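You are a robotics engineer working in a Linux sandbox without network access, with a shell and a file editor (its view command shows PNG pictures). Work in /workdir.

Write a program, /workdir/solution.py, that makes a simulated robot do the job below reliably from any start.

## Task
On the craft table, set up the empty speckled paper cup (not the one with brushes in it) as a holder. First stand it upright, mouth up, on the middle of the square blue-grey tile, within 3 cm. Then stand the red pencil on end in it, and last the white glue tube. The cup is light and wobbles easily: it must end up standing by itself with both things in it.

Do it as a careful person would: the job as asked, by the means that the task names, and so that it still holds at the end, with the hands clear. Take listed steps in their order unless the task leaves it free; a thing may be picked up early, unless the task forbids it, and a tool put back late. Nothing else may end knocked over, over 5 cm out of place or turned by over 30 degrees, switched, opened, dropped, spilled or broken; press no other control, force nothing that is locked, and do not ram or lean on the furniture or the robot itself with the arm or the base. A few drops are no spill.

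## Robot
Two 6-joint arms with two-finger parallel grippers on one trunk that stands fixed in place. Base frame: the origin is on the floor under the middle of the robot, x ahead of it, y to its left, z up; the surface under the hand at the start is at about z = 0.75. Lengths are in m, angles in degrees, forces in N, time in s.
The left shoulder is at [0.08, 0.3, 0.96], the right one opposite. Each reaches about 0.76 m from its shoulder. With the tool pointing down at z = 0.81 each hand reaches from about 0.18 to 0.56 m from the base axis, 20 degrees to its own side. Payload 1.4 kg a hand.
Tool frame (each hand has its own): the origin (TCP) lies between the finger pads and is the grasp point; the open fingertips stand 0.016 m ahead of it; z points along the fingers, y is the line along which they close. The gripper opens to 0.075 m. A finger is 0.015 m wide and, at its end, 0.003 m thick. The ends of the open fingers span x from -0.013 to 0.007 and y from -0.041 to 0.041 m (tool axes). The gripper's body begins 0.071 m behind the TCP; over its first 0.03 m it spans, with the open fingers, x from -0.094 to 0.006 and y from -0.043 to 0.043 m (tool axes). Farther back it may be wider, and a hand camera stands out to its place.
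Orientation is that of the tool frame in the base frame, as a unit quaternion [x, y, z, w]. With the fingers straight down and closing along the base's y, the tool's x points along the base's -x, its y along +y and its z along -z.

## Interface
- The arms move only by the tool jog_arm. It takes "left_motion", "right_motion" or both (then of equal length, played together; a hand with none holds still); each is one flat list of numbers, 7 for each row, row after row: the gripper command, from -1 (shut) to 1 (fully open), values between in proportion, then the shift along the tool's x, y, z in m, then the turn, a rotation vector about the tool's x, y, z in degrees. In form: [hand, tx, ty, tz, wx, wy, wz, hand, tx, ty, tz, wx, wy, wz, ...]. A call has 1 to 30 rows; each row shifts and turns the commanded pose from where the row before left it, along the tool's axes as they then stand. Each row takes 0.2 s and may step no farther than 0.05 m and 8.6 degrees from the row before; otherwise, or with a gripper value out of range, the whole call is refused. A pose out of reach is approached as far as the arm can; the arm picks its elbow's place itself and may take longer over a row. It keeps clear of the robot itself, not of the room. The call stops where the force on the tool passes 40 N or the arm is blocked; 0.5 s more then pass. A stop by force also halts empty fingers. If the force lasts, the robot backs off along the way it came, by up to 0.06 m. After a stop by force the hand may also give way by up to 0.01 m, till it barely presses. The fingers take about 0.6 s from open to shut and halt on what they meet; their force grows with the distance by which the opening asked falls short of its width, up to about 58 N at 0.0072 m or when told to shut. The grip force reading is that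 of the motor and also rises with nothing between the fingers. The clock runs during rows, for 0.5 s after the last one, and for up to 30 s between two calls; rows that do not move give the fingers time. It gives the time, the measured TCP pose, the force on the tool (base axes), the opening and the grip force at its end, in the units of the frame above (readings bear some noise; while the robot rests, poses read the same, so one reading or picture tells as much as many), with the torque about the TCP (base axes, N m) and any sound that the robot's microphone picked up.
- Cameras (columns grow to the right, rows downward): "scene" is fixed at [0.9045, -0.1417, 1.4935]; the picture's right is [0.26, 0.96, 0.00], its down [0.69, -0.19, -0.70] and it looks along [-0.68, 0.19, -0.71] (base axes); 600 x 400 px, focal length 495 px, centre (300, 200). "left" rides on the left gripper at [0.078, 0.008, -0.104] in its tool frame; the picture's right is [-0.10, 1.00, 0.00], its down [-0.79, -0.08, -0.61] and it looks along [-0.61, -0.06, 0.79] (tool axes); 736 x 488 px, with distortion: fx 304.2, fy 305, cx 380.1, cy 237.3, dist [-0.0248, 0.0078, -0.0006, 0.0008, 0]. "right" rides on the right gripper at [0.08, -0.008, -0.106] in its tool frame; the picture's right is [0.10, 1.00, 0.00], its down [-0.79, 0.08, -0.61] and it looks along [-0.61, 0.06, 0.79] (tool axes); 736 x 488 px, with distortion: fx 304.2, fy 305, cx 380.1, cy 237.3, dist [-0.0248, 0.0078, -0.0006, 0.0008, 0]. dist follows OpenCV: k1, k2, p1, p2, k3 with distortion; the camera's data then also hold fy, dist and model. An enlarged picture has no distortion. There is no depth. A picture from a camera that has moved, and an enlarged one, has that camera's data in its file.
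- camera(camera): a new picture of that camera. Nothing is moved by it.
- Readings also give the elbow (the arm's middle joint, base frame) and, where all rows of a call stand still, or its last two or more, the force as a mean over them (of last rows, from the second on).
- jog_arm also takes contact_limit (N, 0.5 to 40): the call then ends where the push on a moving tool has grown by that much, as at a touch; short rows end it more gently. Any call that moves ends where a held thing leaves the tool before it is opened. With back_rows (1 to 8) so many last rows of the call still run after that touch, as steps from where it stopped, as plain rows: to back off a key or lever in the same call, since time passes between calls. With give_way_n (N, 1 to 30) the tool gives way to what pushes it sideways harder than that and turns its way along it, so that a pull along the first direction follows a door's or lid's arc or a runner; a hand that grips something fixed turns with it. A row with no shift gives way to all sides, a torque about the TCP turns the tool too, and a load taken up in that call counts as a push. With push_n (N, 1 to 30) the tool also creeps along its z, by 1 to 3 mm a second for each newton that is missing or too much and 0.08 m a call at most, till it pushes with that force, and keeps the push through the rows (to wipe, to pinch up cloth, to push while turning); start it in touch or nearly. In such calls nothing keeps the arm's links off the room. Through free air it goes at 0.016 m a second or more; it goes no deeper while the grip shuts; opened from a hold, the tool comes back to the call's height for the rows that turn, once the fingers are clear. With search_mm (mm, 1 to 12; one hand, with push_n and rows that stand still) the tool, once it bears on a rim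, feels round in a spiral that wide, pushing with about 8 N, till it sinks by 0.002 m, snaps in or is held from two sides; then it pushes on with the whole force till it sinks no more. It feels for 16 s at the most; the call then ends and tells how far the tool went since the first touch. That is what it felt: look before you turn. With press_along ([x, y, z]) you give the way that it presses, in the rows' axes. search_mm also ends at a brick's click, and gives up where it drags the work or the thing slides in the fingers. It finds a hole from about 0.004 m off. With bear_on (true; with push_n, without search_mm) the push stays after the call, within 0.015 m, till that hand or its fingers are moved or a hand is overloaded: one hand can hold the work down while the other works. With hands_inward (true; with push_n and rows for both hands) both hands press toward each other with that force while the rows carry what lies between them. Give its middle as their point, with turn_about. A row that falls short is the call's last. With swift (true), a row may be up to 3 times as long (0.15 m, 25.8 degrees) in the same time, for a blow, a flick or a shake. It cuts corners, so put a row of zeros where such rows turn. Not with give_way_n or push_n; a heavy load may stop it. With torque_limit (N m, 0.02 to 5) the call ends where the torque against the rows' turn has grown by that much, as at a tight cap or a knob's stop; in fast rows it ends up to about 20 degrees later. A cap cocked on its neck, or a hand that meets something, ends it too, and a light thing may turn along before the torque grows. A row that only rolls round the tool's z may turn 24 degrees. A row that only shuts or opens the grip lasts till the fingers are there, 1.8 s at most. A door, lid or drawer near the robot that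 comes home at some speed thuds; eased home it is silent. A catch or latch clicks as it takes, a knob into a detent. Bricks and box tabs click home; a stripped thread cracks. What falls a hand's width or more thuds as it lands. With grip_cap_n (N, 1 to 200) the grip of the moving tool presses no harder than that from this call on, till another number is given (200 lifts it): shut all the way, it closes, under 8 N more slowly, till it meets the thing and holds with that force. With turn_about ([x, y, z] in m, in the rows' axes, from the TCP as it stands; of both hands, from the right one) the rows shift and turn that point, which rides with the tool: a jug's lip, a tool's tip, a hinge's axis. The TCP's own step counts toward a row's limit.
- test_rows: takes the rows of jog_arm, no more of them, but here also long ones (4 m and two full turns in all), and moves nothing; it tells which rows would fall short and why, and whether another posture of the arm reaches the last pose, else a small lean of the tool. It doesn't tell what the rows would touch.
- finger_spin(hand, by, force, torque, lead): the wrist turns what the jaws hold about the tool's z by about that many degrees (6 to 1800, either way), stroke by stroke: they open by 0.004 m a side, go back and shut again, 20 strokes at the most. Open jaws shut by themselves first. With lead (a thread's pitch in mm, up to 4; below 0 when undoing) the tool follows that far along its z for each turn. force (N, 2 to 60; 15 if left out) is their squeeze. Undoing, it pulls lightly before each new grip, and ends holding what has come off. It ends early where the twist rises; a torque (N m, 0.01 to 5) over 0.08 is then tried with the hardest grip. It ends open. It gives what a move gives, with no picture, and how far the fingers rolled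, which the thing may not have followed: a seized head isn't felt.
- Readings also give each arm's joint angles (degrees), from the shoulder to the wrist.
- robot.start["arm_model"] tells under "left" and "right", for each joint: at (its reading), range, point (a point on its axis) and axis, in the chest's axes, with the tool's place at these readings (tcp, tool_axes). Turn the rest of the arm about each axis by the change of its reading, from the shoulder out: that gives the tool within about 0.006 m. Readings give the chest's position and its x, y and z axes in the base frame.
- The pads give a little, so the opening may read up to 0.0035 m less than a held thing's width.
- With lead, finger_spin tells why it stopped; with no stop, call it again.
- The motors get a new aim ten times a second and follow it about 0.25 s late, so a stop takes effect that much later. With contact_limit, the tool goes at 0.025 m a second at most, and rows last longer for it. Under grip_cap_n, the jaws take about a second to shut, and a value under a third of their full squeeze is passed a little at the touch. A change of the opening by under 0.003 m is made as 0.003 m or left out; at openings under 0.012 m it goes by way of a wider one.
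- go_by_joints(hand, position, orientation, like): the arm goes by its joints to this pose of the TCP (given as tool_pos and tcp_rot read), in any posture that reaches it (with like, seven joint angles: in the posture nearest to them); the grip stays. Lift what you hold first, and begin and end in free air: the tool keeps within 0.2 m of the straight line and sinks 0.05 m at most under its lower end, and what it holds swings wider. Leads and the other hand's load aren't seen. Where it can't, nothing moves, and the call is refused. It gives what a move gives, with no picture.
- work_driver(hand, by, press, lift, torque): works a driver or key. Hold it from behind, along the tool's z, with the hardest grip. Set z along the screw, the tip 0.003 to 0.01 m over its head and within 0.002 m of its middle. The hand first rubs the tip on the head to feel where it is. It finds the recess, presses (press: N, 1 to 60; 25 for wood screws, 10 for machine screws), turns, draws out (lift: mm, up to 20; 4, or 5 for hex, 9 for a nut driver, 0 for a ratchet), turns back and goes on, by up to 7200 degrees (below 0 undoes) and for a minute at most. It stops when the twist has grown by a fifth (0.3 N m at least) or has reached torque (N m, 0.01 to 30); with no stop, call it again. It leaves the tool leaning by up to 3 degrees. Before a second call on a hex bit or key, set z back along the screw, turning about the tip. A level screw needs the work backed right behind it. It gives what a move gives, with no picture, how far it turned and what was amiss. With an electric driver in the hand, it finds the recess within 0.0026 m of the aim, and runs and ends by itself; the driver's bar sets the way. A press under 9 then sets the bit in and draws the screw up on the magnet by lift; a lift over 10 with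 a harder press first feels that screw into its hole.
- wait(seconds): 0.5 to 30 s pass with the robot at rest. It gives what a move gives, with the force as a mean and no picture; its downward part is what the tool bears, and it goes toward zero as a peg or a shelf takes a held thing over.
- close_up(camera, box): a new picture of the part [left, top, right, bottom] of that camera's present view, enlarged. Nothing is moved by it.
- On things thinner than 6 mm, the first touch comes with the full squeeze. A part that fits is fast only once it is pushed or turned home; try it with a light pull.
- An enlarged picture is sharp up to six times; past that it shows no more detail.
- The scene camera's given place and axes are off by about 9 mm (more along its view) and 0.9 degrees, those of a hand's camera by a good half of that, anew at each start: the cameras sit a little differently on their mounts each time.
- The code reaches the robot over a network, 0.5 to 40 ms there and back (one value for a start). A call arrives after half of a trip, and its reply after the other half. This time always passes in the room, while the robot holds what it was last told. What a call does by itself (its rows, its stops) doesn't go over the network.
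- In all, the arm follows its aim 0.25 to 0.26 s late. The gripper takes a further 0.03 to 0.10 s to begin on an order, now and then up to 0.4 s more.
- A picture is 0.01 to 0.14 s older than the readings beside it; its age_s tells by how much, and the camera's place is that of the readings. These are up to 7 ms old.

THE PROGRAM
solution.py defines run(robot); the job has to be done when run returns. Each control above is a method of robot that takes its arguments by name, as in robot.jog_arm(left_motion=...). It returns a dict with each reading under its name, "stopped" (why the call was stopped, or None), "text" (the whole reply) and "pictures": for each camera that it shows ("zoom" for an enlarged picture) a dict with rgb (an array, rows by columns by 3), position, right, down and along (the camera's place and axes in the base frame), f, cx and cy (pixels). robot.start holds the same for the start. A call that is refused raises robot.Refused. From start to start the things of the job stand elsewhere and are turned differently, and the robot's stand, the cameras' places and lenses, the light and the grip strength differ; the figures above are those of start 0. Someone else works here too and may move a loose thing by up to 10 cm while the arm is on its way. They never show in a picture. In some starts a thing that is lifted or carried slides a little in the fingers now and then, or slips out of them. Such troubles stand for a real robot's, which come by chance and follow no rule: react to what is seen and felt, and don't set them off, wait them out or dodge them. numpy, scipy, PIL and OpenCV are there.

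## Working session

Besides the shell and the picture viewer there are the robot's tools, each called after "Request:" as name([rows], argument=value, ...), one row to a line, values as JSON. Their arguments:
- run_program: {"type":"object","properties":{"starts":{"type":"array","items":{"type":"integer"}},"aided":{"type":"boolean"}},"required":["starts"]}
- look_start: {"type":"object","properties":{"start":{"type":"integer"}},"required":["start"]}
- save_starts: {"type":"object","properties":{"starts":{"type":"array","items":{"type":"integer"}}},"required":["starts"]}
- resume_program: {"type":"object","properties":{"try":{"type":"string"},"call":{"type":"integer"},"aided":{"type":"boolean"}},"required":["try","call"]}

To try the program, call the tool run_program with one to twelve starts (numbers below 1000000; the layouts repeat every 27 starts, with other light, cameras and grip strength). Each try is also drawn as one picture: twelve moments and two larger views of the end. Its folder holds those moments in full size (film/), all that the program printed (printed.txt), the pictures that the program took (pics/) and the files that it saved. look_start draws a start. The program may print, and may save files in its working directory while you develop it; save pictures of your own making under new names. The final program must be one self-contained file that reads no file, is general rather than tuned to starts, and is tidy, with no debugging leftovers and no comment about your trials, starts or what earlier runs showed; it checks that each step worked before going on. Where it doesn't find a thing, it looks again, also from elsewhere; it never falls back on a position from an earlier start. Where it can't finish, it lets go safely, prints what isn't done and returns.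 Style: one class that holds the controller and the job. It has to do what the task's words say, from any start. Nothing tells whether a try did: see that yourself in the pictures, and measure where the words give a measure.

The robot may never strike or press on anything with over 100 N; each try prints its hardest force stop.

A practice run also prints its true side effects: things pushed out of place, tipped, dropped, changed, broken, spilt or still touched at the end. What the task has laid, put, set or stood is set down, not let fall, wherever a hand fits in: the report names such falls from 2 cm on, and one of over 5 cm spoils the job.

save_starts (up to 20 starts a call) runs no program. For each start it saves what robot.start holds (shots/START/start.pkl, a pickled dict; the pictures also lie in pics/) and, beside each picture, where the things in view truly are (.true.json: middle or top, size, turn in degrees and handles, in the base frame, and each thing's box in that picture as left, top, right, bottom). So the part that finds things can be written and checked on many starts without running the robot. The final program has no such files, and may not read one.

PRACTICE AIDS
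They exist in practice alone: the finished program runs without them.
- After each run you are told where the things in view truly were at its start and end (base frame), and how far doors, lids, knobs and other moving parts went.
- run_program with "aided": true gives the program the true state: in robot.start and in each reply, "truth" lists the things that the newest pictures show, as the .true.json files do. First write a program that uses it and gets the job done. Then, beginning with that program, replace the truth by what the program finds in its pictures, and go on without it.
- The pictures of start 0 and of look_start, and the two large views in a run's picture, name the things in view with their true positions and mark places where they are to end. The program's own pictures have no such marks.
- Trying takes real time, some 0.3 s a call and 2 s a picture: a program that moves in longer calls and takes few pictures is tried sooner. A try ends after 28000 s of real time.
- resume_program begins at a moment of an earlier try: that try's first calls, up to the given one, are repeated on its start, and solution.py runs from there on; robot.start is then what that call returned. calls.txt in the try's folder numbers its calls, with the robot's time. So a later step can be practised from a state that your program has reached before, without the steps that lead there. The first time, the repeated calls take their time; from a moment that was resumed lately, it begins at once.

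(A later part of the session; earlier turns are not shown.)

```bash
cd /workdir; cat dev/p1.py
```

```text
"""Stand the speckled paper cup on the tile, then the pencil and the glue tube in the cup.

Poses are 4 x 4 matrices, lengths metres, angles degrees (rotation vectors and joints: radians).
"""
from types import SimpleNamespace

import cv2
import numpy as np
from scipy import ndimage
from scipy.optimize import least_squares
from scipy.spatial.transform import Rotation

X, Y, Z = np.eye(3)
DEGREE = np.pi / 180
HANDS = ("left", "right")
JOINTS = [0, 1, 3, 4, 5, 6]  # those of the seven readings that move

TABLE = 0.75
TILE_SIDE, TILE_THICK = 0.15, 0.006
CUP_FLOOR = 0.009
SAFE_HEIGHT = 0.885  # over all that stands on the table
PAD = np.array([0.001, 0, 0.011])  # where a thin thing lies between the fingertips
WRIST_RADIUS = 0.045

OPEN = 0.075
LIFT = 0.028
ROUNDS = 14  # tries at the job's steps, in all
# A hand camera's place and rotation vector in the tool frame.
MOUNT = {"left": ([0.0797, 0.008, -0.106], [-28.46, -31.41, 91.77]),
         "right": ([0.0797, -0.008, -0.106], [-30.53, -27.73, 81.10])}
# A finger's edges as (x, thickness, z) in the tool frame: along its back to the tip, then along its flare.
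FINGER = np.array([[7, 24, -56], [7, 19, -37], [7, 14, -25], [7, 9, -13], [7, 5, 0], [7, 2.5, 16], [7, 0, 16],
                   [-2, 0, 16], [-12, 0, 9], [-19, 0, 3], [-29, 0, -13], [-39, 0, -28],
                   [-56, 0, -35], [-73, 0, -43], [-90, 0, -50]]) / 1000
# Expected errors: of an arm's six joints, its base, its camera's place and turn; of the scene camera.
ARM_SPREAD = np.r_[np.array([0.3, 0.3, 0.3, 3.5, 2, 2]) * DEGREE, 0.002, 0.002, 0.003,
                   0.005, 0.005, 0.007, np.full(3, 0.5 * DEGREE)]
SCENE_SPREAD = np.r_[0.008, 0.008, 0.015, np.full(3, 0.8 * DEGREE)]
# The views of the tile that an arm is calibrated on: distance, tilt, heading, roll.
CALIBRATION_VIEWS = [(0.25, 25, 0, 0), (0.17, 15, 15, -80), (0.17, 15, -15, 80), (0.19, 45, 0, 0)]
# Where the hands look for a thing that is not where it was last seen.
SEARCH_PLACES = [(0.45, 0.17), (0.45, -0.17), (0.6, 0.03), (0.33, 0), (0.62, 0.25), (0.62, -0.25), (0.38, 0.38), (0.38, -0.38)]
SAG = np.array([0, 0.7, 0, 3.5, 2.6, 0]) * DEGREE  # each joint's give per metre of the hand's lever


# ---------------------------------------------------------------- geometry

def unit(vector):
    return vector / (np.linalg.norm(vector, axis=-1, keepdims=True) + 1e-12)


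def shift(vector):
    vector = np.asarray(vector, float)
    pose = np.zeros(vector.shape[:-1] + (4, 4)) + np.eye(4)
    pose[..., :3, 3] = vector
    return pose


def turn(vector):
    vector = np.asarray(vector, float)
    pose = np.zeros(vector.shape[:-1] + (4, 4)) + np.eye(4)
    pose[..., :3, :3] = Rotation.from_rotvec(vector.reshape(-1, 3)).as_matrix().reshape(vector.shape + (3,))
    return pose


def about(axis, degrees):
    return turn(np.radians(degrees)[..., None] * axis)


def nudge(six):
    return shift(six[..., :3]) @ turn(six[..., 3:])


def rotation_vector(pose):
    return Rotation.from_matrix(pose[..., :3, :3].reshape(-1, 3, 3)).as_rotvec().reshape(pose.shape[:-2] + (3,))


def place(pose):
    return pose[..., :3, 3]


def carry(pose, points):
    """Points (n, 3) given in a pose's frame, in the frame outside it."""
    return points @ np.swapaxes(pose[..., :3, :3], -1, -2) + pose[..., None, :3, 3]


def pointing(position, heading, tilt, roll=0.0):
    """The tool pose that leans from straight down toward a heading, with its camera below."""
    return shift(position) @ about(Z, heading) @ about(Y, 180.0 - tilt) @ about(Z, roll)


def heading_of(vector):
    return np.degrees(np.arctan2(vector[..., 1], vector[..., 0]))


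def grid(*axes):
    """Every combination of the values, as one flat array for each axis."""
    return [values.ravel().astype(float) for values in np.meshgrid(*axes, indexing="ij")]


def other(hand):
    return HANDS[1 - HANDS.index(hand)]


def finger(width, side):
    return (FINGER + Y * width / 2) * [1, side, 1]


# ---------------------------------------------------------------- pictures

def read_picture(picture):
    """A view: an undistorted picture as brightness and two colour ratios, which shadows hardly change."""
    lens = np.array([[picture["f"], 0, picture["cx"]], [0, picture.get("fy", picture["f"]), picture["cy"]], [0, 0, 1.0]])
    rgb = picture["rgb"]
    if picture.get("dist") is not None:
        rgb = cv2.undistort(rgb, lens, np.array(picture["dist"], float))
    log = np.log(cv2.GaussianBlur(rgb.astype(np.float32), (0, 0), 0.8) + 12)
    return SimpleNamespace(lens=lens, rgb=rgb, light=log.mean(2), red=log[..., 0] - log[..., 1],
                           blue=cv2.GaussianBlur(log[..., 2] - log[..., 0], (0, 0), 0.7))


def balance(view):
    """Measure a view's brightness and colours from those of the cloth, the commonest bright thing in it."""
    seen = view.hidden == 0
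    cloth = seen & (view.light > np.percentile(view.light[seen], 60))
    for image in (view.light, view.red, view.blue):
        image -= np.median(image[cloth])
    band = cv2.GaussianBlur(view.light, (0, 0), 0.6) - cv2.GaussianBlur(view.light, (0, 0), 2.0)
    view.detail = np.sqrt(cv2.GaussianBlur(band ** 2, (0, 0), 1.5))
    slopes = np.array([np.gradient(image) for image in (view.light, view.red, view.blue)])
    slopes = slopes[:, 1] + 1j * slopes[:, 0]
    power = (np.abs(slopes) ** 2).sum(0)
    edges = (slopes ** 2).sum(0) / (0.6 * power + 0.9 * cv2.GaussianBlur(power, (0, 0), 2.5) + 0.015 ** 2)
    view.edges = np.dstack([edges.real, edges.imag]).astype(np.float32)  # each edge's strength and doubled direction


def ramp(image, none, full):
    return np.clip((image - none) / (full - none), 0, 1)


def redness(view):
    return ramp(view.red, 0.12, 0.4) * ramp(view.red + view.blue, -0.4, -0.2)


def printed_white(view):
    neutral = ramp(np.abs(view.red), 0.16, 0.08) * ramp(np.abs(view.blue - 0.04), 0.24, 0.14)
    return neutral * ramp(view.detail, 0.006, 0.016) * ramp(view.light, -1.5, -0.9)


def speckled_cream(view):
    cream = ramp(np.abs(view.blue + 0.15), 0.35, 0.22) * ramp(np.abs(view.red), 0.2, 0.1) * ramp(view.light, -1.2, -0.7)
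    slopes = np.gradient(view.light)
    xx, yy, xy = (cv2.GaussianBlur(slopes[i] * slopes[j], (0, 0), 3) for i, j in ((0, 0), (1, 1), (0, 1)))
    specks = np.sqrt(np.maximum(xx + yy - np.hypot(xx - yy, 2 * xy), 0))  # contrast in every direction, unlike an edge's
    return ramp(specks, 0.006, 0.016) * cv2.GaussianBlur(cream, (0, 0), 3)


def project(lens, eye, points):
    seen = (points - place(eye)) @ eye[:3, :3]
    return seen[..., :2] / np.maximum(seen[..., 2:], 1e-3) * lens.diagonal()[:2] + lens[:2, 2]


def sample(image, pixels):
    """The image's values at the pixels; NaN outside it."""
    count = pixels.size // 2
    rows = np.resize(pixels.astype(np.float32), (count // 256 + 1, 256, 2))
    values = cv2.remap(image, rows, None, cv2.INTER_LINEAR, borderValue=(np.nan,) * 4)
    return values.reshape(-1, *image.shape[2:])[:count].reshape(pixels.shape[:-1] + image.shape[2:])


def from_above(view, image, xs, ys, z):
    """The image laid out on a level plane; NaN where the camera does not see it."""
    points = np.stack(np.meshgrid(xs, ys, [z], indexing="ij"), -1)[:, :, 0]
    return sample(image + view.hidden, project(view.lens, view.eye, points))


def fingertip_pixels(views, mount):
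    """Where a hand's camera sees its two open fingertips."""
    light, lens, tips = np.mean([view.light for view in views], 0), views[0].lens, []
    for side in (-1, 1):
        outline = project(lens, mount, finger(OPEN, side))
        corner = outline[6].round().astype(int) - [20, 10]
        shape = np.ones((8 * 40, 8 * 40), np.float32)
        cv2.fillPoly(shape, [((outline - corner + 0.5) * 8).astype(np.int32)], 0)
        shape = cv2.GaussianBlur(cv2.resize(shape, (40, 40), interpolation=cv2.INTER_AREA), (0, 0), 1.0)
        window = light[corner[1] - 32:corner[1] + 72, corner[0] - 32:corner[0] + 72]
        match = sum(cv2.matchTemplate(np.gradient(window, axis=axis), np.gradient(shape, axis=axis), cv2.TM_CCORR)
                    for axis in (0, 1))
        best = cv2.minMaxLoc(cv2.resize(match, None, fx=8, fy=8, interpolation=cv2.INTER_CUBIC))[3]
        tips.append(outline[6] + (np.array(best) + 0.5) / 8 - 0.5 - 32)
    return np.array(tips)


def level(pose):
    """A tile's pose, laid flat on the table."""
    return shift([*place(pose)[:2], TABLE + TILE_THICK]) @ about(Z, heading_of(pose[:3, 0]))


def tile_outline():
    """Points round the tile's top with their tangents and outward directions, in its own frame."""
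    angle, along = grid(np.arange(4) * 90, np.linspace(-0.068, 0.068, 24))
    outward, tangent = about(Z, angle)[:, :3, 0], about(Z, angle)[:, :3, 1]
    return outward * TILE_SIDE / 2 + tangent * along[:, None], tangent, outward


def tile_edge(view, pose, points, pixels, normal):
    """How much each pixel looks like the edge of the tile's top; its side may show below that."""
    side = (project(view.lens, view.eye, points - Z * TILE_THICK) - project(view.lens, view.eye, points))[:, None]
    side = np.maximum((side * normal).sum(-1, keepdims=True), 0)
    beyond = sample(view.blue, pixels + (side + 1.2) * normal)
    blue = sample(view.blue, pixels - 1.2 * normal) - beyond
    foot = sample(view.blue, pixels + (side - 1.2) * normal) - beyond
    step = np.abs(sample(view.light, pixels - normal) - sample(view.light, pixels + normal)) * (blue > 0.02)
    with_side = np.minimum(blue, 0.2) + 0.5 * np.clip(foot, -0.1, 0.1) + 0.5 * np.minimum(step, 0.4)
    return np.where(side[..., 0] > 1.5, with_side, np.minimum(blue, 0.4) + 0.3 * step) / 0.05


def find_edges(view, thing, pose, reach):
    """The thing's edges in a view, within reach (pixels) of where the pose puts them."""
    own, tangent, outward = thing.outline()
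    middle, ahead, outside = (project(view.lens, view.eye, carry(pose, own + 0.001 * step))
                              for step in (0, tangent, outward))
    normal = unit(ahead - middle)[:, ::-1] * [1, -1]
    normal *= np.sign(((outside - middle) * normal).sum(1, keepdims=True))
    offsets = np.arange(-reach, reach + 0.01, 0.25)
    pixels = middle[:, None] + offsets[:, None] * normal[:, None]
    score = thing.edge(view, pose, carry(pose, own), pixels, normal[:, None]) + sample(view.hidden, pixels)
    seen = ~np.isnan(score).any(1)
    score = ndimage.uniform_filter1d(np.nan_to_num(score), 3, axis=0)
    best = score.argmax(1)
    good = seen & (score.max(1) > 1) & (best > 0) & (best < len(offsets) - 1)
    return SimpleNamespace(view=view, own=own[good], pixels=pixels[good, best[good]], normal=normal[good],
                           seen=seen.sum(), of=len(seen))


def edge_misses(edges, eye, pose):
    return ((project(edges.view.lens, eye, carry(pose, edges.own)) - edges.pixels) * edges.normal).sum(1)


def fit_outline(views, thing, pose, spread, reaches=(6, 3, 2)):
    """Move a pose, about as far as the spread allows in its own axes, till the outline lies on the edges."""
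    change = np.zeros(6)
    for reach in reaches:
        found = [find_edges(view, thing, pose @ nudge(change * spread), reach) for view in views]

        def misses(change):
            return np.concatenate([edge_misses(edges, edges.view.eye, pose @ nudge(change * spread)) for edges in found])

        change = least_squares(lambda change: np.r_[misses(change) * 5 / reach, change], change, loss="cauchy").x
    hits = (np.abs(misses(change)) < 1.2).sum()
    return SimpleNamespace(pose=pose @ nudge(change * spread), edges=found, hits=hits,
                           share=hits / max(sum(edges.seen for edges in found), 1))


def search_tile(view, xs, ys):
    """The likeliest pose of a blue square on the table, with a score up to 1."""
    blue, light = (from_above(view, image, xs, ys, TABLE + TILE_THICK) for image in (view.blue, view.light))
    cloth = light >= np.nanmedian(light)
    blue = np.clip((blue - np.median(blue[cloth])) / 0.12, 0, 1) * (light > np.median(light[cloth]) - 1)
    ticks = np.arange(-41, 42) * (xs[1] - xs[0])
    around = np.stack(np.meshgrid(ticks, ticks, indexing="ij"), -1)
    scores = []
    for yaw in range(0, 90, 3):
        out = np.abs(around @ about(Z, yaw)[:2, :2]).max(-1) - TILE_SIDE / 2
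        inner, outer = (out > -0.018) & (out < 0), (out > 0.002) & (out < 0.014)
        scores.append(cv2.filter2D(np.nan_to_num(blue), -1, inner / inner.sum() - outer / outer.sum(),
                                   borderType=cv2.BORDER_CONSTANT))
    turned, i, j = np.unravel_index(np.argmax(scores), np.shape(scores))
    return shift([xs[i], ys[j], TABLE + TILE_THICK]) @ about(Z, 3 * turned), np.max(scores)


def distance_from(view, points):
    """How far (pixels) each pixel is from the patch that the points cover."""
    outside = np.ones(view.light.shape, np.uint8)
    pixels = project(view.lens, view.eye, points).clip(-999, 1999).astype(np.int32)
    cv2.fillConvexPoly(outside, cv2.convexHull(pixels), 0)
    return cv2.distanceTransform(outside, cv2.DIST_L2, 3)


def bare_cloth(view, thing_points, tile_points):
    """How far (pixels) each pixel is from anything but a thing, the cloth that it lies on, and the tile."""
    seen = view.hidden == 0
    grain = np.percentile(view.detail[seen & (np.abs(view.light) < 0.15)], 35) * np.exp(-0.7 * view.light.clip(-0.8, 0))
    nearby = cv2.dilate(view.detail, np.ones((11, 11), np.uint8))
    smooth = view.detail < np.maximum(np.maximum(0.006, 1.9 * grain), 0.25 * nearby)
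    neutral = seen & (np.hypot(view.red, view.blue / 1.5) < 0.13)
    plain = cv2.morphologyEx(np.uint8(neutral & smooth & (view.light > -0.8)), cv2.MORPH_OPEN, np.ones((5, 5), np.uint8))
    count, labels = cv2.connectedComponents(plain, connectivity=4)
    from_thing = distance_from(view, thing_points)
    around = np.bincount(labels[(from_thing > 14) & (from_thing < 24) & (plain > 0)], minlength=count)
    beside = np.minimum(from_thing, distance_from(view, tile_points))
    plain = (around > 0.12 * around.sum())[labels] | neutral & (beside < 18) | (beside < 6)
    _, labels, stats, _ = cv2.connectedComponentsWithStats(np.uint8(~plain))
    return cv2.distanceTransform(np.uint8(seen & (plain | (stats[labels, cv2.CC_STAT_AREA] < 60))), cv2.DIST_L2, 3)


def crowding(maps, points, margin):
    """From 0 to 1 for each point: 0 if some view shows bare cloth behind it and for the margin around it."""
    room = np.zeros(points.shape[:-1])
    for view, bare in maps:
        depth = (points - place(view.eye)) @ view.eye[:3, 2]
        room = np.fmax(room, sample(bare, project(view.lens, view.eye, points)) * depth / view.lens[0, 0])
    return np.maximum(1 - room / margin, 0) * np.interp(points[..., 2] - TABLE, [0.075, 0.11], [1, 0])


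def fittest(cost, rows, count):
    return rows[np.concatenate([cost(rows[i:i + 1000]) for i in range(0, len(rows), 1000)]).argsort()[:count]]


def minimise(cost, seeds, spread, keep=30, rounds=9):
    """The row of numbers with the least cost, and that cost: the best seeds are varied in ever smaller steps."""
    random = np.random.default_rng(0)
    for step in range(rounds):
        best = fittest(cost, seeds, keep)
        seeds = np.vstack([best, np.repeat(best, 16, 0) + random.normal(size=(16 * len(best), len(spread)))
                           * spread * 0.72 ** step])
    return best[0], cost(best[:1])[0]


# ---------------------------------------------------------------- the things

def radius(thing, z, column=2):
    return np.interp(z, thing.shape[:, 0], thing.shape[:, column])


def skin(thing, rings=9, around=8):
    """Points on a thing's surface. Its frame has the origin at its foot and z along its axis."""
    z, angle = grid(np.linspace(0, thing.length, rings), np.arange(around) * 2 * np.pi / around)
    return np.c_[radius(thing, z, 1) * np.cos(angle), radius(thing, z, 2) * np.sin(angle), z]


def middle(thing, pose):
    return place(pose) + pose[..., :3, 2] * thing.length / 2


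def lying(thing, x, y, heading):
    """The pose of a thing that lies on the table, x down, with its middle at x, y and its top toward the heading."""
    position = np.stack(np.broadcast_arrays(x, y, TABLE + thing.rest[0]), -1)
    return shift(position) @ about(Z, heading) @ about(Y, 90 + thing.rest[1]) @ shift(-Z * thing.length / 2)


def hold(height, lean, twist=0.0):
    """The tool's pose in a thing's frame when it grips it at that height, camera and fingers toward its foot."""
    return shift(Z * height[:, None]) @ about(Z, twist) @ about(Y, 90 + lean) @ shift(-PAD)


def either_end(thing, holds, costs):
    return np.concatenate([holds, shift(Z * thing.length) @ about(X, 180.0) @ holds]), np.tile(costs, 2)


def standing_holds(thing):
    """The holds from which a thing can be stood up, with how awkward each is."""
    if thing is CUP:
        side, lean = grid([1, -1], [40, 32, 48])
        holds = shift(Y * side[:, None] * 0.038 + Z * (CUP.length - 0.005)) @ about(X, -6 * side) @ about(Y, 90 + lean)
        return holds, np.abs(lean - 40) / 8
    height, lean, twist = grid(thing.heights, thing.leans, [0, -7, 7])
    holds, awkward = hold(height, lean, twist), np.abs(lean - thing.leans[0]) / 6 + np.abs(twist) / 5
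    return either_end(thing, holds, awkward) if thing is PENCIL else (holds, awkward)


def moving_holds(thing):
    """The holds that will do for laying a thing down elsewhere, with how awkward each is."""
    if thing is CUP:
        side, lean = grid([1, -1], [5, 15, 25])
        holds = shift(Y * side[:, None] * 0.038 + Z * (CUP.length - 0.005)) @ about(X, -6 * side) @ about(Y, 90 + lean)
        return holds, np.zeros(len(holds))
    height, lean, twist = grid(thing.middles, [-30, -15, 0, 15], [0, -10, 10])
    awkward = np.abs(lean) / 30 + np.abs(twist) / 6 + np.abs(height - thing.length / 2) * 20
    return either_end(thing, hold(height, lean, twist), awkward)


def gap(thing, pose, points):
    """How far points are from a thing; for the cup, from its wall."""
    own = (points - place(pose)) @ pose[:3, :3]
    height = np.clip(own[..., 2], 0, thing.length)
    outside = np.hypot(own[..., 0], own[..., 1]) - radius(thing, height)
    return np.hypot(outside if thing is CUP else np.maximum(outside, 0), own[..., 2] - height)


def surface(thing, eyes, z, part, out=0.0):
    """Points on a thing, or that far out, for eyes in its frame. part: 0 faces the eye, 1 is its outline, 2 its back."""
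    cone = radius(thing, 0) + eyes[:, 2:] * (radius(thing, thing.length) - radius(thing, 0)) / thing.length * (thing is CUP)
    limb = np.arccos(np.clip(cone / np.hypot(eyes[:, :1], eyes[:, 1:2]), -1, 1))
    angle = np.arctan2(eyes[:, 1:2], eyes[:, :1]) + part * np.pi / 2 + np.arcsin(np.sin(part * np.pi / 2)) * (limb * 2 / np.pi - 1)
    cos, sin, a, b = np.cos(angle), np.sin(angle), radius(thing, z, 1), radius(thing, z, 2)
    size = np.hypot(a * cos, b * sin)
    return np.stack([(a * a / size + out) * cos, (b * b / size + out) * sin, z + 0 * cos], -1)


def likeness(view, thing, shown, cup=None, blur=0.8):
    """A function that rates, up to 1, how well the view shows the thing at each pose, if given inside that cup.

    A pose loses where less than the share `shown` of the thing is in sight.
    """
    image = cv2.GaussianBlur(np.dstack([view.edges, thing.colour(view)]), (0, 0), blur) + view.hidden[..., None]
    sides = grid(np.linspace(0.05, 0.95, 10) * thing.length, [-1, 1])
    rings = np.hstack([grid([z], np.linspace(-part, part, count)) for z, part, count in thing.rings])
    inner = grid(np.linspace(*thing.coloured, 12), thing.across)
    outer = grid(np.linspace(*thing.coloured, 6), [-1, 1])
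    beyond = grid(np.repeat(thing.coloured, 2) + [-0.008, -0.004, 0.004, 0.008], [0])

    def seen(poses, points):
        points = carry(poses, points)
        pixels = project(view.lens, view.eye, points)
        values = sample(image, pixels)
        if cup is not None:
            ray, depth = place(view.eye) - points, cup[2, 3] + CUP.length - points[..., 2:]
            at_mouth = points + ray * depth / ray[..., 2:] - place(cup)
            values[(depth[..., 0] > 0) & (np.hypot(at_mouth[..., 0], at_mouth[..., 1]) > 0.036)] = np.nan
        return pixels @ [1, 1j], values

    def mean(values):
        return np.nansum(values, 1) / np.maximum(np.isfinite(values).sum(1), shown * values.shape[1])

    def score(poses):
        eyes = ((place(view.eye) - place(poses))[:, None] @ poses[:, :3, :3])[:, 0]
        z, part = np.hstack([sides, rings])
        along = np.arange(len(z)) < len(sides[0])
        here, values = seen(poses, surface(thing, eyes, z, part))
        way = project(view.lens, view.eye, carry(poses, surface(thing, eyes, z + 0.001 * along, part + 0.02 * ~along))) @ [1, 1j] - here
        edges = -((values[..., :2] @ [1, 1j]).conj() * way ** 2).real / (np.abs(way) ** 2 + 1e-9)
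        colour = [mean(seen(poses, surface(thing, eyes, *where, out))[1][..., 2]) for where, out in ((inner, 0), (outer, 0.008), (beyond, 0))]
        return np.c_[mean(edges), np.transpose(colour)] @ thing.weights

    return score


# shape: rows of height and the two half-widths; rest: the height of its middle and its slope when it lies;
# heights, leans: where and how it is gripped for standing it up; middles: where for moving it.
TILE = SimpleNamespace(name="tile", outline=tile_outline, edge=tile_edge)
CUP = SimpleNamespace(name="paper cup", length=0.113, shape=np.array([[0, 30, 30], [113, 41, 41]]) / 1000,
                      rest=(0.035, -6.0), opening=0.032, squeeze=12, widths=(0.002, 0.013),
                      colour=speckled_cream, coloured=(0.025, 0.095), across=(-0.6, -0.2, 0.2, 0.6),
                      rings=((0, 0.7, 6), (0.113, 1.94, 32)), weights=(0.7, 0.3, -0.15, 0), enough=0.42)
PENCIL = SimpleNamespace(name="pencil", length=0.172, shape=np.array([[0, 3.6, 3.6], [172, 3.6, 3.6]]) / 1000,
                         rest=(0.0036, 0.0), opening=0.028, squeeze=20, widths=(0.004, 0.011),
                         heights=(0.125, 0.137), leans=(12, 4, -4), lean=14, foot=0.003, middles=(0.05, 0.068, 0.086),
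                         colour=redness, coloured=(0.0195, 0.1525), across=(0,), rings=((0, 0, 0),), weights=(0.25, 0.75, -0.6, -0.15), enough=0.65)
TUBE = SimpleNamespace(name="glue tube", length=0.12,
                       shape=np.array([[0, 1, 12], [94, 8.5, 8.5], [98, 4.8, 4.8], [120, 3, 3]]) / 1000,
                       rest=(0.006, -4.0), opening=0.034, squeeze=20, widths=(0.012, 0.026),
                       heights=(0.087,), leans=(22, 16, 10), lean=24, foot=-0.013, middles=(0.047, 0.058),
                       colour=printed_white, coloured=(0.004, 0.116), across=(-0.25, 0.25),
                       rings=((0, 0.4, 4), (0.093, 0.4, 4), (0.035, 0.2, 2), (0.05, 0.2, 2), (0.065, 0.2, 2)), weights=(0.65, 0.35, -0.2, -0.05), enough=0.45)


# ---------------------------------------------------------------- the robot and its job

class CupHolder:
    """Calibrates the arms and cameras on the tile, then does the job step by step."""

    def __init__(self, robot):
        self.robot, self.reading = robot, robot.start
        self.arms = {hand: self.read_arm(robot.start["arm_model"][hand]) for hand in HANDS}
        self.errors = {"left": np.zeros(15), "right": np.zeros(15), "scene": np.zeros(6)}
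        self.opening = dict.fromkeys(HANDS, OPEN)
        self.tile = self.cup = self.held = None
        self.inside = {}  # the things in the cup with their poses, by name
        self.handled = set()  # the names of the things that have been gripped
        self.views = []  # the hands' latest views, newest first
        self.done = []
        self.calibrated = False

    # ------------------------------------------------------------ kinematics

    def read_arm(self, model):
        chest = shift(self.reading["chest position"])
        return SimpleNamespace(
            home=np.radians(model["at"])[JOINTS], limits=np.radians(np.add(model["range"], [4, -4]))[JOINTS].T,
            points=carry(chest, np.array(model["point"])[JOINTS]), axes=unit(np.array(model["axis"])[JOINTS]),
            tool=chest @ shift(model["tcp"]) @ turn(Rotation.from_matrix(np.transpose(model["tool_axes"])).as_rotvec()))

    def joints(self, hand):
        return np.radians(self.reading[hand + "_joint angles"])[JOINTS]

    def chain(self, hand, joints):
        """The tool's pose as the motors read it, and each joint's point and axis."""
        arm, link, points, axes = self.arms[hand], shift(np.zeros(joints.shape[:-1] + (3,))), [], []
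        for i, (point, axis) in enumerate(zip(arm.points, arm.axes)):
            points.append(link[..., :3, :3] @ point + place(link))
            axes.append(link[..., :3, :3] @ axis)
            link = link @ shift(point) @ turn(axis * (joints - arm.home)[..., i, None]) @ shift(-point)
        return link @ arm.tool, np.stack(points, -2), np.stack(axes, -2)

    def tool(self, hand, joints=None):
        """The tool's true pose: the readings corrected for the joints' offsets and sag."""
        arm, errors = self.arms[hand], self.errors[hand]
        joints = self.joints(hand) if joints is None else joints
        pose, points, axes = self.chain(hand, joints)
        lever = (np.cross(carry(pose, np.array([[-0.044, 0, -0.11]])) - points, -Z) * axes).sum(-1)
        zeroed = place(arm.tool) - place(self.chain(hand, arm.home + errors[:6] * [0, 0, 0, 1, 1, 1])[0])
        return shift(zeroed + errors[6:9]) @ self.chain(hand, joints + errors[:6] + SAG * lever)[0]

    def solve(self, hand, poses):
        """The joint readings that bring the tool to the poses, and their margin (degrees; below 0 out of reach)."""
        arm = self.arms[hand]
        joints = np.zeros(poses.shape[:-2] + (6,)) + arm.home
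        for step in range(24):
            _, points, axes = self.chain(hand, joints)
            now = self.tool(hand, joints)
            miss = np.concatenate([place(poses) - place(now), 0.2 * rotation_vector(poses @ np.linalg.inv(now))], -1)
            rates = np.concatenate([np.cross(axes, place(now)[..., None, :] - points), 0.2 * axes], -1)
            change = np.linalg.solve(rates @ np.swapaxes(rates, -1, -2) + 2e-4 * np.eye(6), rates @ miss[..., None])[..., 0]
            change /= np.maximum(np.abs(change).max(-1, keepdims=True) / 0.4, 1)
            joints = np.clip(joints + change, *arm.limits)
        margin = np.minimum(joints - arm.limits[0], arm.limits[1] - joints).min(-1) / DEGREE
        return joints, np.where(np.linalg.norm(miss, axis=-1) < 0.001, margin, -1)

    def mount(self, hand):
        position, degrees = MOUNT[hand]
        return shift(position) @ nudge(self.errors[hand][9:]) @ turn(np.radians(degrees))

    def eye(self, view):
        if view.camera == "scene":
            return view.given @ nudge(self.errors["scene"])
        return self.tool(view.camera, view.joints) @ self.mount(view.camera)

    # ------------------------------------------------------------ looking

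    def make_view(self, camera, picture):
        view = read_picture(picture)
        view.camera, view.given = camera, shift(picture["position"])
        view.given[:3, :3] = Rotation.from_matrix(np.transpose([picture[k] for k in ("right", "down", "along")])).as_matrix()
        covered = (view.rgb.max(2) == 0).astype(np.uint8)
        if camera in HANDS:
            view.joints = self.joints(camera)
            edges = [finger(self.reading[camera + "_width"], side) for side in (-1, 1)]
            palm = np.array([[x, y, -0.05] for x, y in ((0.007, -0.06), (0.007, 0.06), (-0.09, 0.06), (-0.09, -0.06))])
            own = np.zeros_like(covered)
            for part in edges + [palm]:
                cv2.fillPoly(own, [project(view.lens, self.mount(camera), part).astype(np.int32)], 1)
            own[int(project(view.lens, self.mount(camera), palm)[:2, 1].max()):] = 1
            covered |= cv2.distanceTransform(1 - own, cv2.DIST_L2, 3) < (7 if self.errors[camera].any() else 24)
        view.hidden = np.where(covered, np.nan, 0).astype(np.float32)
        view.eye = self.eye(view)
        balance(view)
        return view

    def adjust(self, sightings, tips):
        """Find the errors of the arms and cameras that best explain the tile's edges and the fingertips."""
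        spread = np.r_[ARM_SPREAD, ARM_SPREAD, SCENE_SPREAD, 0.05, 0.05, 0.2]
        guess = self.tile

        def misses(scaled):
            values = scaled * spread
            self.errors = {"left": values[:15], "right": values[15:30], "scene": values[30:36]}
            self.tile = guess @ shift([*values[36:38], 0]) @ turn(Z * values[38])
            of_tile = [edge_misses(edges, self.eye(edges.view), self.tile) for edges in sightings]
            of_tips = [(project(lens, self.mount(hand), np.array([finger(OPEN, side)[6] for side in (-1, 1)]))
                        - pixels).ravel() for hand, (lens, pixels) in tips.items()]
            return of_tile, np.concatenate([part / 2 for part in of_tile] + [part * 2 for part in of_tips] + [scaled])

        scaled = least_squares(lambda scaled: misses(scaled)[1], np.zeros(len(spread))).x
        scaled = least_squares(lambda scaled: misses(scaled)[1], scaled, loss="soft_l1", f_scale=2).x
        return max(np.median(np.abs(part)) for part in misses(scaled)[0])
```

```bash
cd /workdir; cat dev/p2.py dev/p3.py
```

```text
    def settle(self, hand):
        """Wait till the arm has stopped swinging."""
        for _ in range(5):
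            before = self.joints(hand)
            self.reading = self.robot.wait(seconds=0.5)
            if np.abs(self.joints(hand) - before).max() < 0.15 * DEGREE:
                break

    def look(self, camera):
        if camera in HANDS:
            self.settle(camera)
        view = self.make_view(camera, self.robot.camera(camera=camera)["pictures"][camera])
        if camera in HANDS:
            self.views = [view] + self.views[:15]
        return view

    def azimuth(self, hand, point):
        """The heading of the arm when it reaches for a point."""
        return heading_of(point - self.arms[hand].points[0])

    def look_at(self, hand, target, distance, tilt, heading=0.0, roll=0.0):
        """A view of a point from about that far, or from the nearest pose that the arm reaches."""
        more_tilt, more_distance = grid([0, 8, 16, 24, 32, -8], [0, 0.04, -0.04, 0.08, 0.14])
        poses = pointing(target, self.azimuth(hand, target) + heading, tilt + more_tilt, roll)
        poses = poses @ shift(-Z * (distance + more_distance)[:, None])
        poses = shift(Z * self.lack_of_height(hand, poses)[:, None]) @ poses
        cost = np.abs(more_tilt) / 8 + np.abs(more_distance) / 0.04 + 100 * (self.solve(hand, poses)[1] < 3)
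        if cost.min() >= 100:
            return None
        self.travel(hand, poses[cost.argmin()])
        return self.look(hand)

    # ------------------------------------------------------------ moving

    def jog(self, hand, poses, **options):
        """Send the hand through poses, which are given as the motors read them. Tells whether it got through."""
        now, rows = self.chain(hand, self.joints(hand))[0], []
        for pose in poses:
            step, now = np.linalg.inv(now) @ pose, pose
            rows.append(np.r_[2 * self.opening[hand] / OPEN - 1, place(step), rotation_vector(step) / DEGREE])
        for first in range(0, len(rows), 30):
            self.reading = self.robot.jog_arm(**{hand + "_motion": np.ravel(rows[first:first + 30]).tolist()}, **options)
            lag = place(poses[:first + 30][-1]) - place(self.chain(hand, self.joints(hand))[0])
            if self.reading["stopped"] or np.linalg.norm(lag) > 0.03:
                return False
        return True

    def line(self, hand, start, end, speed):
        """Poses of the tool, as the motors read it, on a straight and gently eased way between two postures."""
        ends = self.chain(hand, np.array([start, end]))[0]
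        length = np.linalg.norm(place(ends[1]) - place(ends[0]))
        swing = max(np.abs(end - start).max(), np.linalg.norm(rotation_vector(ends[1] @ np.linalg.inv(ends[0]))))
        rows = int(np.ceil(1.6 * max(length / (0.2 * speed), swing / (5 * DEGREE), 0.6)))
        part = (1 - np.cos(np.pi * np.arange(1, rows + 1) / rows))[:, None] / 2
        poses = self.chain(hand, start + part * (end - start))[0]
        poses[:, :3, 3] = place(ends[0]) + part * (place(ends[1]) - place(ends[0]))
        return poses

    def miss(self, hand, goal):
        return np.linalg.norm(place(self.tool(hand)) - place(goal))

    def move(self, hand, goal, speed=0.12, within=0.01, **options):
        """Go straight to a pose, and make up for the arm's lag till it is within the given distance."""
        joints, margin = self.solve(hand, goal)
        if margin < 0:
            raise RuntimeError(f"the {hand} arm cannot reach the pose it needs")
        for attempt in range(3):
            if not self.jog(hand, self.line(hand, self.joints(hand), joints, speed), **options):
                raise RuntimeError(f"the {hand} arm did not get where it was sent: {self.reading['stopped']}")
            if self.miss(hand, goal) < within:
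                break

    def body(self, hand, opening=None):
        """Points on the fingers, palm and camera, in the tool frame."""
        fingers = [finger(self.opening[hand] if opening is None else opening, side) for side in (-1, 1)]
        palm = np.transpose(grid(np.linspace(-0.094, 0.006, 5), np.linspace(-0.045, 0.045, 4), [-0.071]))
        back = np.transpose(grid([-0.094, 0.006], [-0.045, 0.045], [-0.11]))
        camera = np.transpose(grid([-0.016, 0.016], [-0.016, 0.016], [-0.016, 0.016])) + MOUNT[hand][0]
        return np.vstack(fingers + [palm, back, camera])

    def wrist(self, hand, joints):
        """The middles of balls that cover the wrist, the motor that juts out from it, and the forearm."""
        pose, points, axes = self.chain(hand, joints)
        column = carry(pose, np.array([[-0.045, 0, -0.125], [-0.045, 0, -0.166]]))
        motor = column[..., 1:, :] + axes[..., 4:5, :] * np.sign(self.arms[hand].axes[4, 0]) * 0.06
        forearm = points[..., 3:4, :] + (points[..., 2:3, :] - points[..., 3:4, :]) * [[0], [0.2], [0.4]]
        return np.concatenate([column, motor, (motor + forearm[..., :1, :]) / 2, forearm], -2)

    def lack_of_height(self, hand, poses):
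        """How far each pose would have to rise for the hand and its load to pass over all that stands on the table."""
        points = carry(poses, self.body(hand))
        if self.held and self.held.hand == hand:
            load = carry(poses @ np.linalg.inv(self.held.grip), skin(self.held.thing))
            points = np.concatenate([points, load - Z * 0.03], -2)
        safe = SAFE_HEIGHT
        if self.cup is not None:
            distance = np.linalg.norm((points - place(self.cup))[..., :2], axis=-1)
            safe = np.interp(distance, [0.09, 0.12], [safe + (0.07 if self.inside else 0.005), safe])
        return np.maximum((safe - points[..., 2]).max(-1), 0)

    def travel(self, hand, goal, speed=0.2):
        """Go to a pose by a way that is high enough and within the joints' ranges: up, across and down."""
        end = self.solve(hand, goal)[0]
        for attempt in range(3):
            way = np.linspace(self.joints(hand), end, 16)
            for _ in range(2):
                poses = self.tool(hand, way)
                lack = ndimage.maximum_filter1d(self.lack_of_height(hand, poses), 3)
                way = self.solve(hand, shift(Z * lack[:, None]) @ poses)[0]
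            way = np.vstack([self.joints(hand), way, end])
            lengths = np.linalg.norm(np.diff(place(self.chain(hand, way)[0]), axis=0), axis=1)
            swings = np.abs(np.diff(np.c_[way, way[:, 1:4] @ [1, 1, 1]], axis=0)).max(1)
            rows = np.r_[0, np.cumsum(np.maximum(lengths / (0.2 * speed), swings / (4 * DEGREE)) + 1e-6)]
            count = int(rows[-1]) + 4
            pace = np.minimum(np.minimum(np.arange(1, count + 1) / 2, np.arange(count, 0, -1) / 4), 1)
            ticks = np.cumsum(pace) * rows[-1] / pace.sum()
            if self.jog(hand, self.chain(hand, np.transpose([np.interp(ticks, rows, each) for each in way.T]))[0]):
                break
            if self.reading["stopped"] or attempt == 2:
                raise RuntimeError(f"the {hand} arm did not get where it was sent: {self.reading['stopped']}")
        if self.miss(hand, goal) > 0.008:
            self.move(hand, goal)

    def park(self, hand):
        rest = self.tool(hand, self.arms[hand].home) @ about(Y, -15.0) @ shift(-Z * 0.06)
        if self.miss(hand, rest) > 0.02:
            self.travel(hand, rest)

    def grip(self, hand, opening, **options):
        self.opening[hand] = opening
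        self.jog(hand, [self.chain(hand, self.joints(hand))[0]] * 3, **options)
        return self.reading[hand + "_width"]

    # ------------------------------------------------------------ calibration

    def sight_tile(self, view, near, reach):
        """The tile as one view shows it, whatever the camera's errors; None if it is not in it."""
        ticks = np.arange(-reach - 0.1, reach + 0.1, 0.003)
        pose, score = search_tile(view, near[0] + ticks, near[1] + ticks)
        if self.tile is not None:
            pose = pose @ about(Z, 90 * np.round((heading_of(self.tile[:3, 0]) - heading_of(pose[:3, 0])) / 90))
        reaches = (6, 3, 2) if view.camera == "scene" else (14, 10, 6, 3, 2)
        fit = fit_outline([view], TILE, pose, np.repeat([0.02, 0.1], 3), reaches)
        return fit if score > 0.3 and fit.hits > 45 and fit.share > 0.7 else None

    def find_tile(self):
        """Place the tile roughly: by the scene camera, else by the hands' cameras. Gives the scene camera's edges."""
        fit = self.sight_tile(self.look("scene"), [0.45, 0], 0.3)
        edges = fit.edges if fit else []
        for x, y in SEARCH_PLACES:
            if fit:
                break
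            hand = HANDS[y < 0]
            view = self.look_at(hand, np.array([x, y, TABLE]), 0.25, 20)
            fit = view and self.sight_tile(view, [x, y], 0.2)
            self.park(hand)
        if not fit:
            raise RuntimeError("the tile is nowhere to be seen")
        self.tile = level(fit.pose)
        return edges

    def calibrate(self):
        """Let both hands look at the tile from several sides, and work out the arms' and cameras' errors."""
        self.calibrated, self.tile = False, None
        self.errors = {"left": np.zeros(15), "right": np.zeros(15), "scene": np.zeros(6)}
        sightings, tips = self.find_tile(), {}
        for hand, side in (("right", -1), ("left", 1)):
            self.opening[hand] = OPEN
            views = [self.look_at(hand, place(self.tile), distance, tilt, side * heading, side * roll)
                     for distance, tilt, heading, roll in CALIBRATION_VIEWS]
            self.park(hand)
            views = [view for view in views if view]
            fits = [fit for fit in (self.sight_tile(view, place(self.tile), 0.08) for view in views) if fit]
            if len(fits) < 3:
                raise RuntimeError(f"the {hand} hand did not see the tile well enough")
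            sightings += [fit.edges[0] for fit in fits]
            tips[hand] = views[0].lens, fingertip_pixels(views, self.mount(hand))
        self.fit_debug = self.adjust(sightings, tips)
        if self.fit_debug > 1.5:
            raise RuntimeError("the views of the tile do not agree")
        for view in self.views:
            view.eye = self.eye(view)
        self.calibrated = True

    def follow_tile(self):
        """Look whether the tile has been moved, and take its new pose if so."""
        view = self.look("scene")
        fit = self.sight_tile(view, place(self.tile), 0.12)
        fit = fit and fit_outline([view], TILE, level(fit.pose), np.array([0.02, 0.02, 0, 0, 0, 0.1]))
        moved = bool(fit) and fit.share > 0.7 and np.linalg.norm(place(fit.pose) - place(self.tile)) > 0.01
        if moved:
            self.tile = fit.pose
        return moved

    # ------------------------------------------------------------ finding

    def resting(self, thing, upright, values):
        """Poses of a thing on the table or the tile, from rows of x, y and heading."""
        x, y, heading = values.T
        poses = shift(np.c_[x, y, 0 * x + TABLE]) if upright else lying(thing, x, y, heading)
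        on_tile = np.abs((middle(thing, poses) - place(self.tile)) @ self.tile[:3, :2]).max(-1) < TILE_SIDE / 2
        return shift(Z * TILE_THICK * on_tile[:, None]) @ poses

    def locate(self, thing, view, near, reach, upright, shown=0.95):
        """The best pose for a thing that rests within reach of a point, and its likeness."""
        ticks = np.arange(-reach, reach, 0.004)
        cells = np.transpose(grid(near[0] + ticks, near[1] + ticks, [0]))
        height = view.eye[2, 3] - TABLE
        cells = cells[np.linalg.norm((cells - place(view.eye))[:, :2], axis=1) < (2 if thing is CUP else 1.3) * height]
        colour = cv2.GaussianBlur(thing.colour(view), (0, 0), 800 * radius(thing, 0.05) * 0.7) + view.hidden
        promise = sample(colour, project(view.lens, view.eye, middle(thing, self.resting(thing, upright, cells))))
        cells = cells[np.argsort(-promise)[:5000 if upright else 1500]]
        headings = [0] if upright else np.arange(0, 180, 4) if thing is PENCIL else np.arange(0, 360, 8)
        rough, sharp = (lambda values, score=likeness(view, thing, shown, blur=blur): -score(self.resting(thing, upright, values))
                        for blur in (2.0, 0.8))
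        seeds = fittest(rough, (cells[:, None] + np.outer(headings, Z)).reshape(-1, 3), 300)
        best, cost = minimise(sharp, seeds, [0.003, 0.003, 3], keep=60)
        for flip in () if upright else (0, 180):
            seeds = best + Z * flip + np.outer(np.arange(-0.04, 0.04, 0.002), about(Z, best[2])[:3, 0])
            best, cost = min((best, cost), minimise(sharp, seeds, [0.002, 0.002, 2]), key=lambda found: found[1])
        return self.resting(thing, upright, best[None])[0], -cost

    def sight(self, thing, view, near, reach):
        """The pose of a thing that a view shows within reach of a point, or None."""
        found = [self.locate(thing, view, near, reach, upright) for upright in ([True, False] if thing is CUP else [False])]
        pose, score = self.sight_debug = max(found, key=lambda each: each[1])
        return pose if score > thing.enough else None

    def places_to_look(self, thing, near):
        """Where a thing is expected, where earlier views showed it, then all over the table."""
        if near is not None:
            yield near
        for view in list(self.views):
            pose = self.sight(thing, view, place(view.eye), 0.45)
            if pose is not None:
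                yield middle(thing, pose)
                break
        yield from (np.array([x, y, TABLE]) for x, y in SEARCH_PLACES)

    def find(self, thing, near=None):
        """The pose of a thing, and two views from nearby that agree on it."""
        for target in self.places_to_look(thing, near):
            views = []
            for _ in range(4):
                hand = self.hands_for(thing, target)[0]
                self.park(other(hand))
                self.opening[hand] = 0.014
                roll = (55 if hand == "left" else -55) * (-1) ** len(views)
                view = self.look_at(hand, target, 0.21 - 0.02 * len(views), 20 if thing is CUP else 8, 0, roll)
                pose = view and self.sight(thing, view, target, 0.35)
                if pose is None:
                    break
                agrees = np.linalg.norm(middle(thing, pose) - target) < (0.015 if views else 0.06)
                views, target = views + [view] if agrees else [], middle(thing, pose)
                if len(views) == 2:
                    return pose, views
        raise RuntimeError(f"the {thing.name} is nowhere to be seen")

    def find_again(self, thing, pose, view):
        """A thing's pose from a view that may show only a part of it; it has to be about where it was."""
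        upright = pose[2, 2] > 0.7
        found, score = self.locate(thing, view, middle(thing, pose), 0.02, upright, shown=0.5)
        if upright:
            found = shift(place(found) - place(pose)) @ pose
        elif thing is PENCIL and found[:3, 2] @ pose[:3, 2] < 0:
            found = found @ shift(Z * thing.length) @ about(X, 180.0)
        self.again_debug = score, found
        moved = np.linalg.norm(middle(thing, found) - middle(thing, pose))
        if score < 0.75 * thing.enough or moved > 0.016 or found[:3, 2] @ pose[:3, 2] < 0.98:
            raise RuntimeError(f"the {thing.name} is no longer where it was")
        return found

    def measure_grip(self, views):
        """See how the held thing sits in the fingers now. Tells how far its ends have moved."""
        thing, tool = self.held.thing, self.tool(self.held.hand)
        before = tool @ np.linalg.inv(self.held.grip)
        spread = np.array([0.004, 0.004, 0.004, 0.05, 0.25, 0.05, 0.01 if thing is CUP else 0.04])

        def poses(values):
            return tool @ shift(PAD) @ nudge(values[:, :6]) @ shift(-PAD) @ np.linalg.inv(self.held.grip) @ shift(Z * values[:, 6:])

        def cost(blur):
            scores = [likeness(view, thing, 0.25 if thing is PENCIL else 0.45, blur=blur) for view in views if view]
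            return lambda values: 0.03 * np.log1p((values / spread) ** 2).sum(1) - np.mean([score(poses(values)) for score in scores], 0)

        seeds = np.transpose(grid([0], [-0.004, 0, 0.004], [0], [0], np.arange(-0.9, 0.91, 0.03), [0], np.linspace(-2.5, 2.5, 41) * spread[6]))
        best, total = minimise(cost(0.8), fittest(cost(2.5), seeds, 200), [0.002, 0.002, 0.002, 0.02, 0.02, 0.02, 0.003], keep=50, rounds=11)
        now = poses(best[None])[0]
        self.grip_debug = best, total
        self.held.grip = np.linalg.inv(now) @ tool
        ends = np.array([0 * Z, thing.length * Z])
        return np.linalg.norm(carry(now, ends) - carry(before, ends), axis=1).max()

    def contents(self, views):
        """The things that stand in the cup, from the views of it and one more from the other hand."""
        hand = other(views[0].camera)
        self.park(other(hand))
        self.opening[hand] = 0.014
        extra = self.look_at(hand, place(self.cup) + Z * 0.1, 0.16, 12, 0, 70 if hand == "left" else -70)
        sighted = []
        for view in views + [extra] * bool(extra):
            pose, score = self.locate(CUP, view, place(self.cup), 0.015, True, shown=0.7)
            if score > 0.85 * CUP.enough:
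                sighted.append((view, pose))
        if not sighted:
            raise RuntimeError("the paper cup is no longer where it was")
        self.cup = shift(np.mean([place(pose) for _, pose in sighted], 0))
        found = {thing.name: (thing, *self.locate_inside(thing, sighted)) for thing in (PENCIL, TUBE)}
        self.inside_debug = found
        return {name: (thing, self.cup @ pose) for name, (thing, pose, score) in found.items()
                if name in self.handled and score > (0.42 if name in self.inside else 0.5)}

    def locate_inside(self, thing, sighted):
        """The best pose for a thing in the cup, in the cup's frame, and its likeness; sighted: views with the cup's pose."""

        def poses(values):
            foot, rim = (xy / np.maximum(np.linalg.norm(xy, axis=1, keepdims=True) / most, 1)
                         for xy, most in ((values[:, :2], 0.026), (values[:, 2:4], 0.039)))
            slant = np.c_[rim - foot, np.full(len(values), CUP.length - CUP_FLOOR)]
            pose = shift(np.c_[foot, CUP_FLOOR + 0 * foot[:, 0]]) @ turn(unit(np.cross(Z, slant)) * np.arccos(unit(slant)[:, 2:]))
            upside_down = np.where(values[:, 5, None, None] > 0, shift(Z * thing.length) @ about(X, 180.0), np.eye(4))
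            return pose @ about(Z, values[:, 4]) @ upside_down

        def cost(blur):
            scores = [(likeness(view, thing, 0.5, cup, blur), cup) for view, cup in sighted]
            return lambda values: -np.sort([score(cup @ poses(values)) for score, cup in scores], 0)[-2:].mean(0)

        foot, rim = np.arange(-0.024, 0.025, 0.008), np.arange(-0.039, 0.04, 0.006)
        seeds = np.transpose(grid(foot, foot, rim, rim, *([[0], [0]] if thing is PENCIL else [[0, 60, 120], [0, 1]])))
        seeds = seeds[(np.hypot(seeds[:, 0], seeds[:, 1]) < 0.028) & (np.hypot(seeds[:, 2], seeds[:, 3]) < 0.042)]
        best, total = minimise(cost(0.8), fittest(cost(2.5), seeds, 300), [0.004, 0.004, 0.003, 0.003, 20, 0], keep=50)
        return poses(best[None])[0], -total
```

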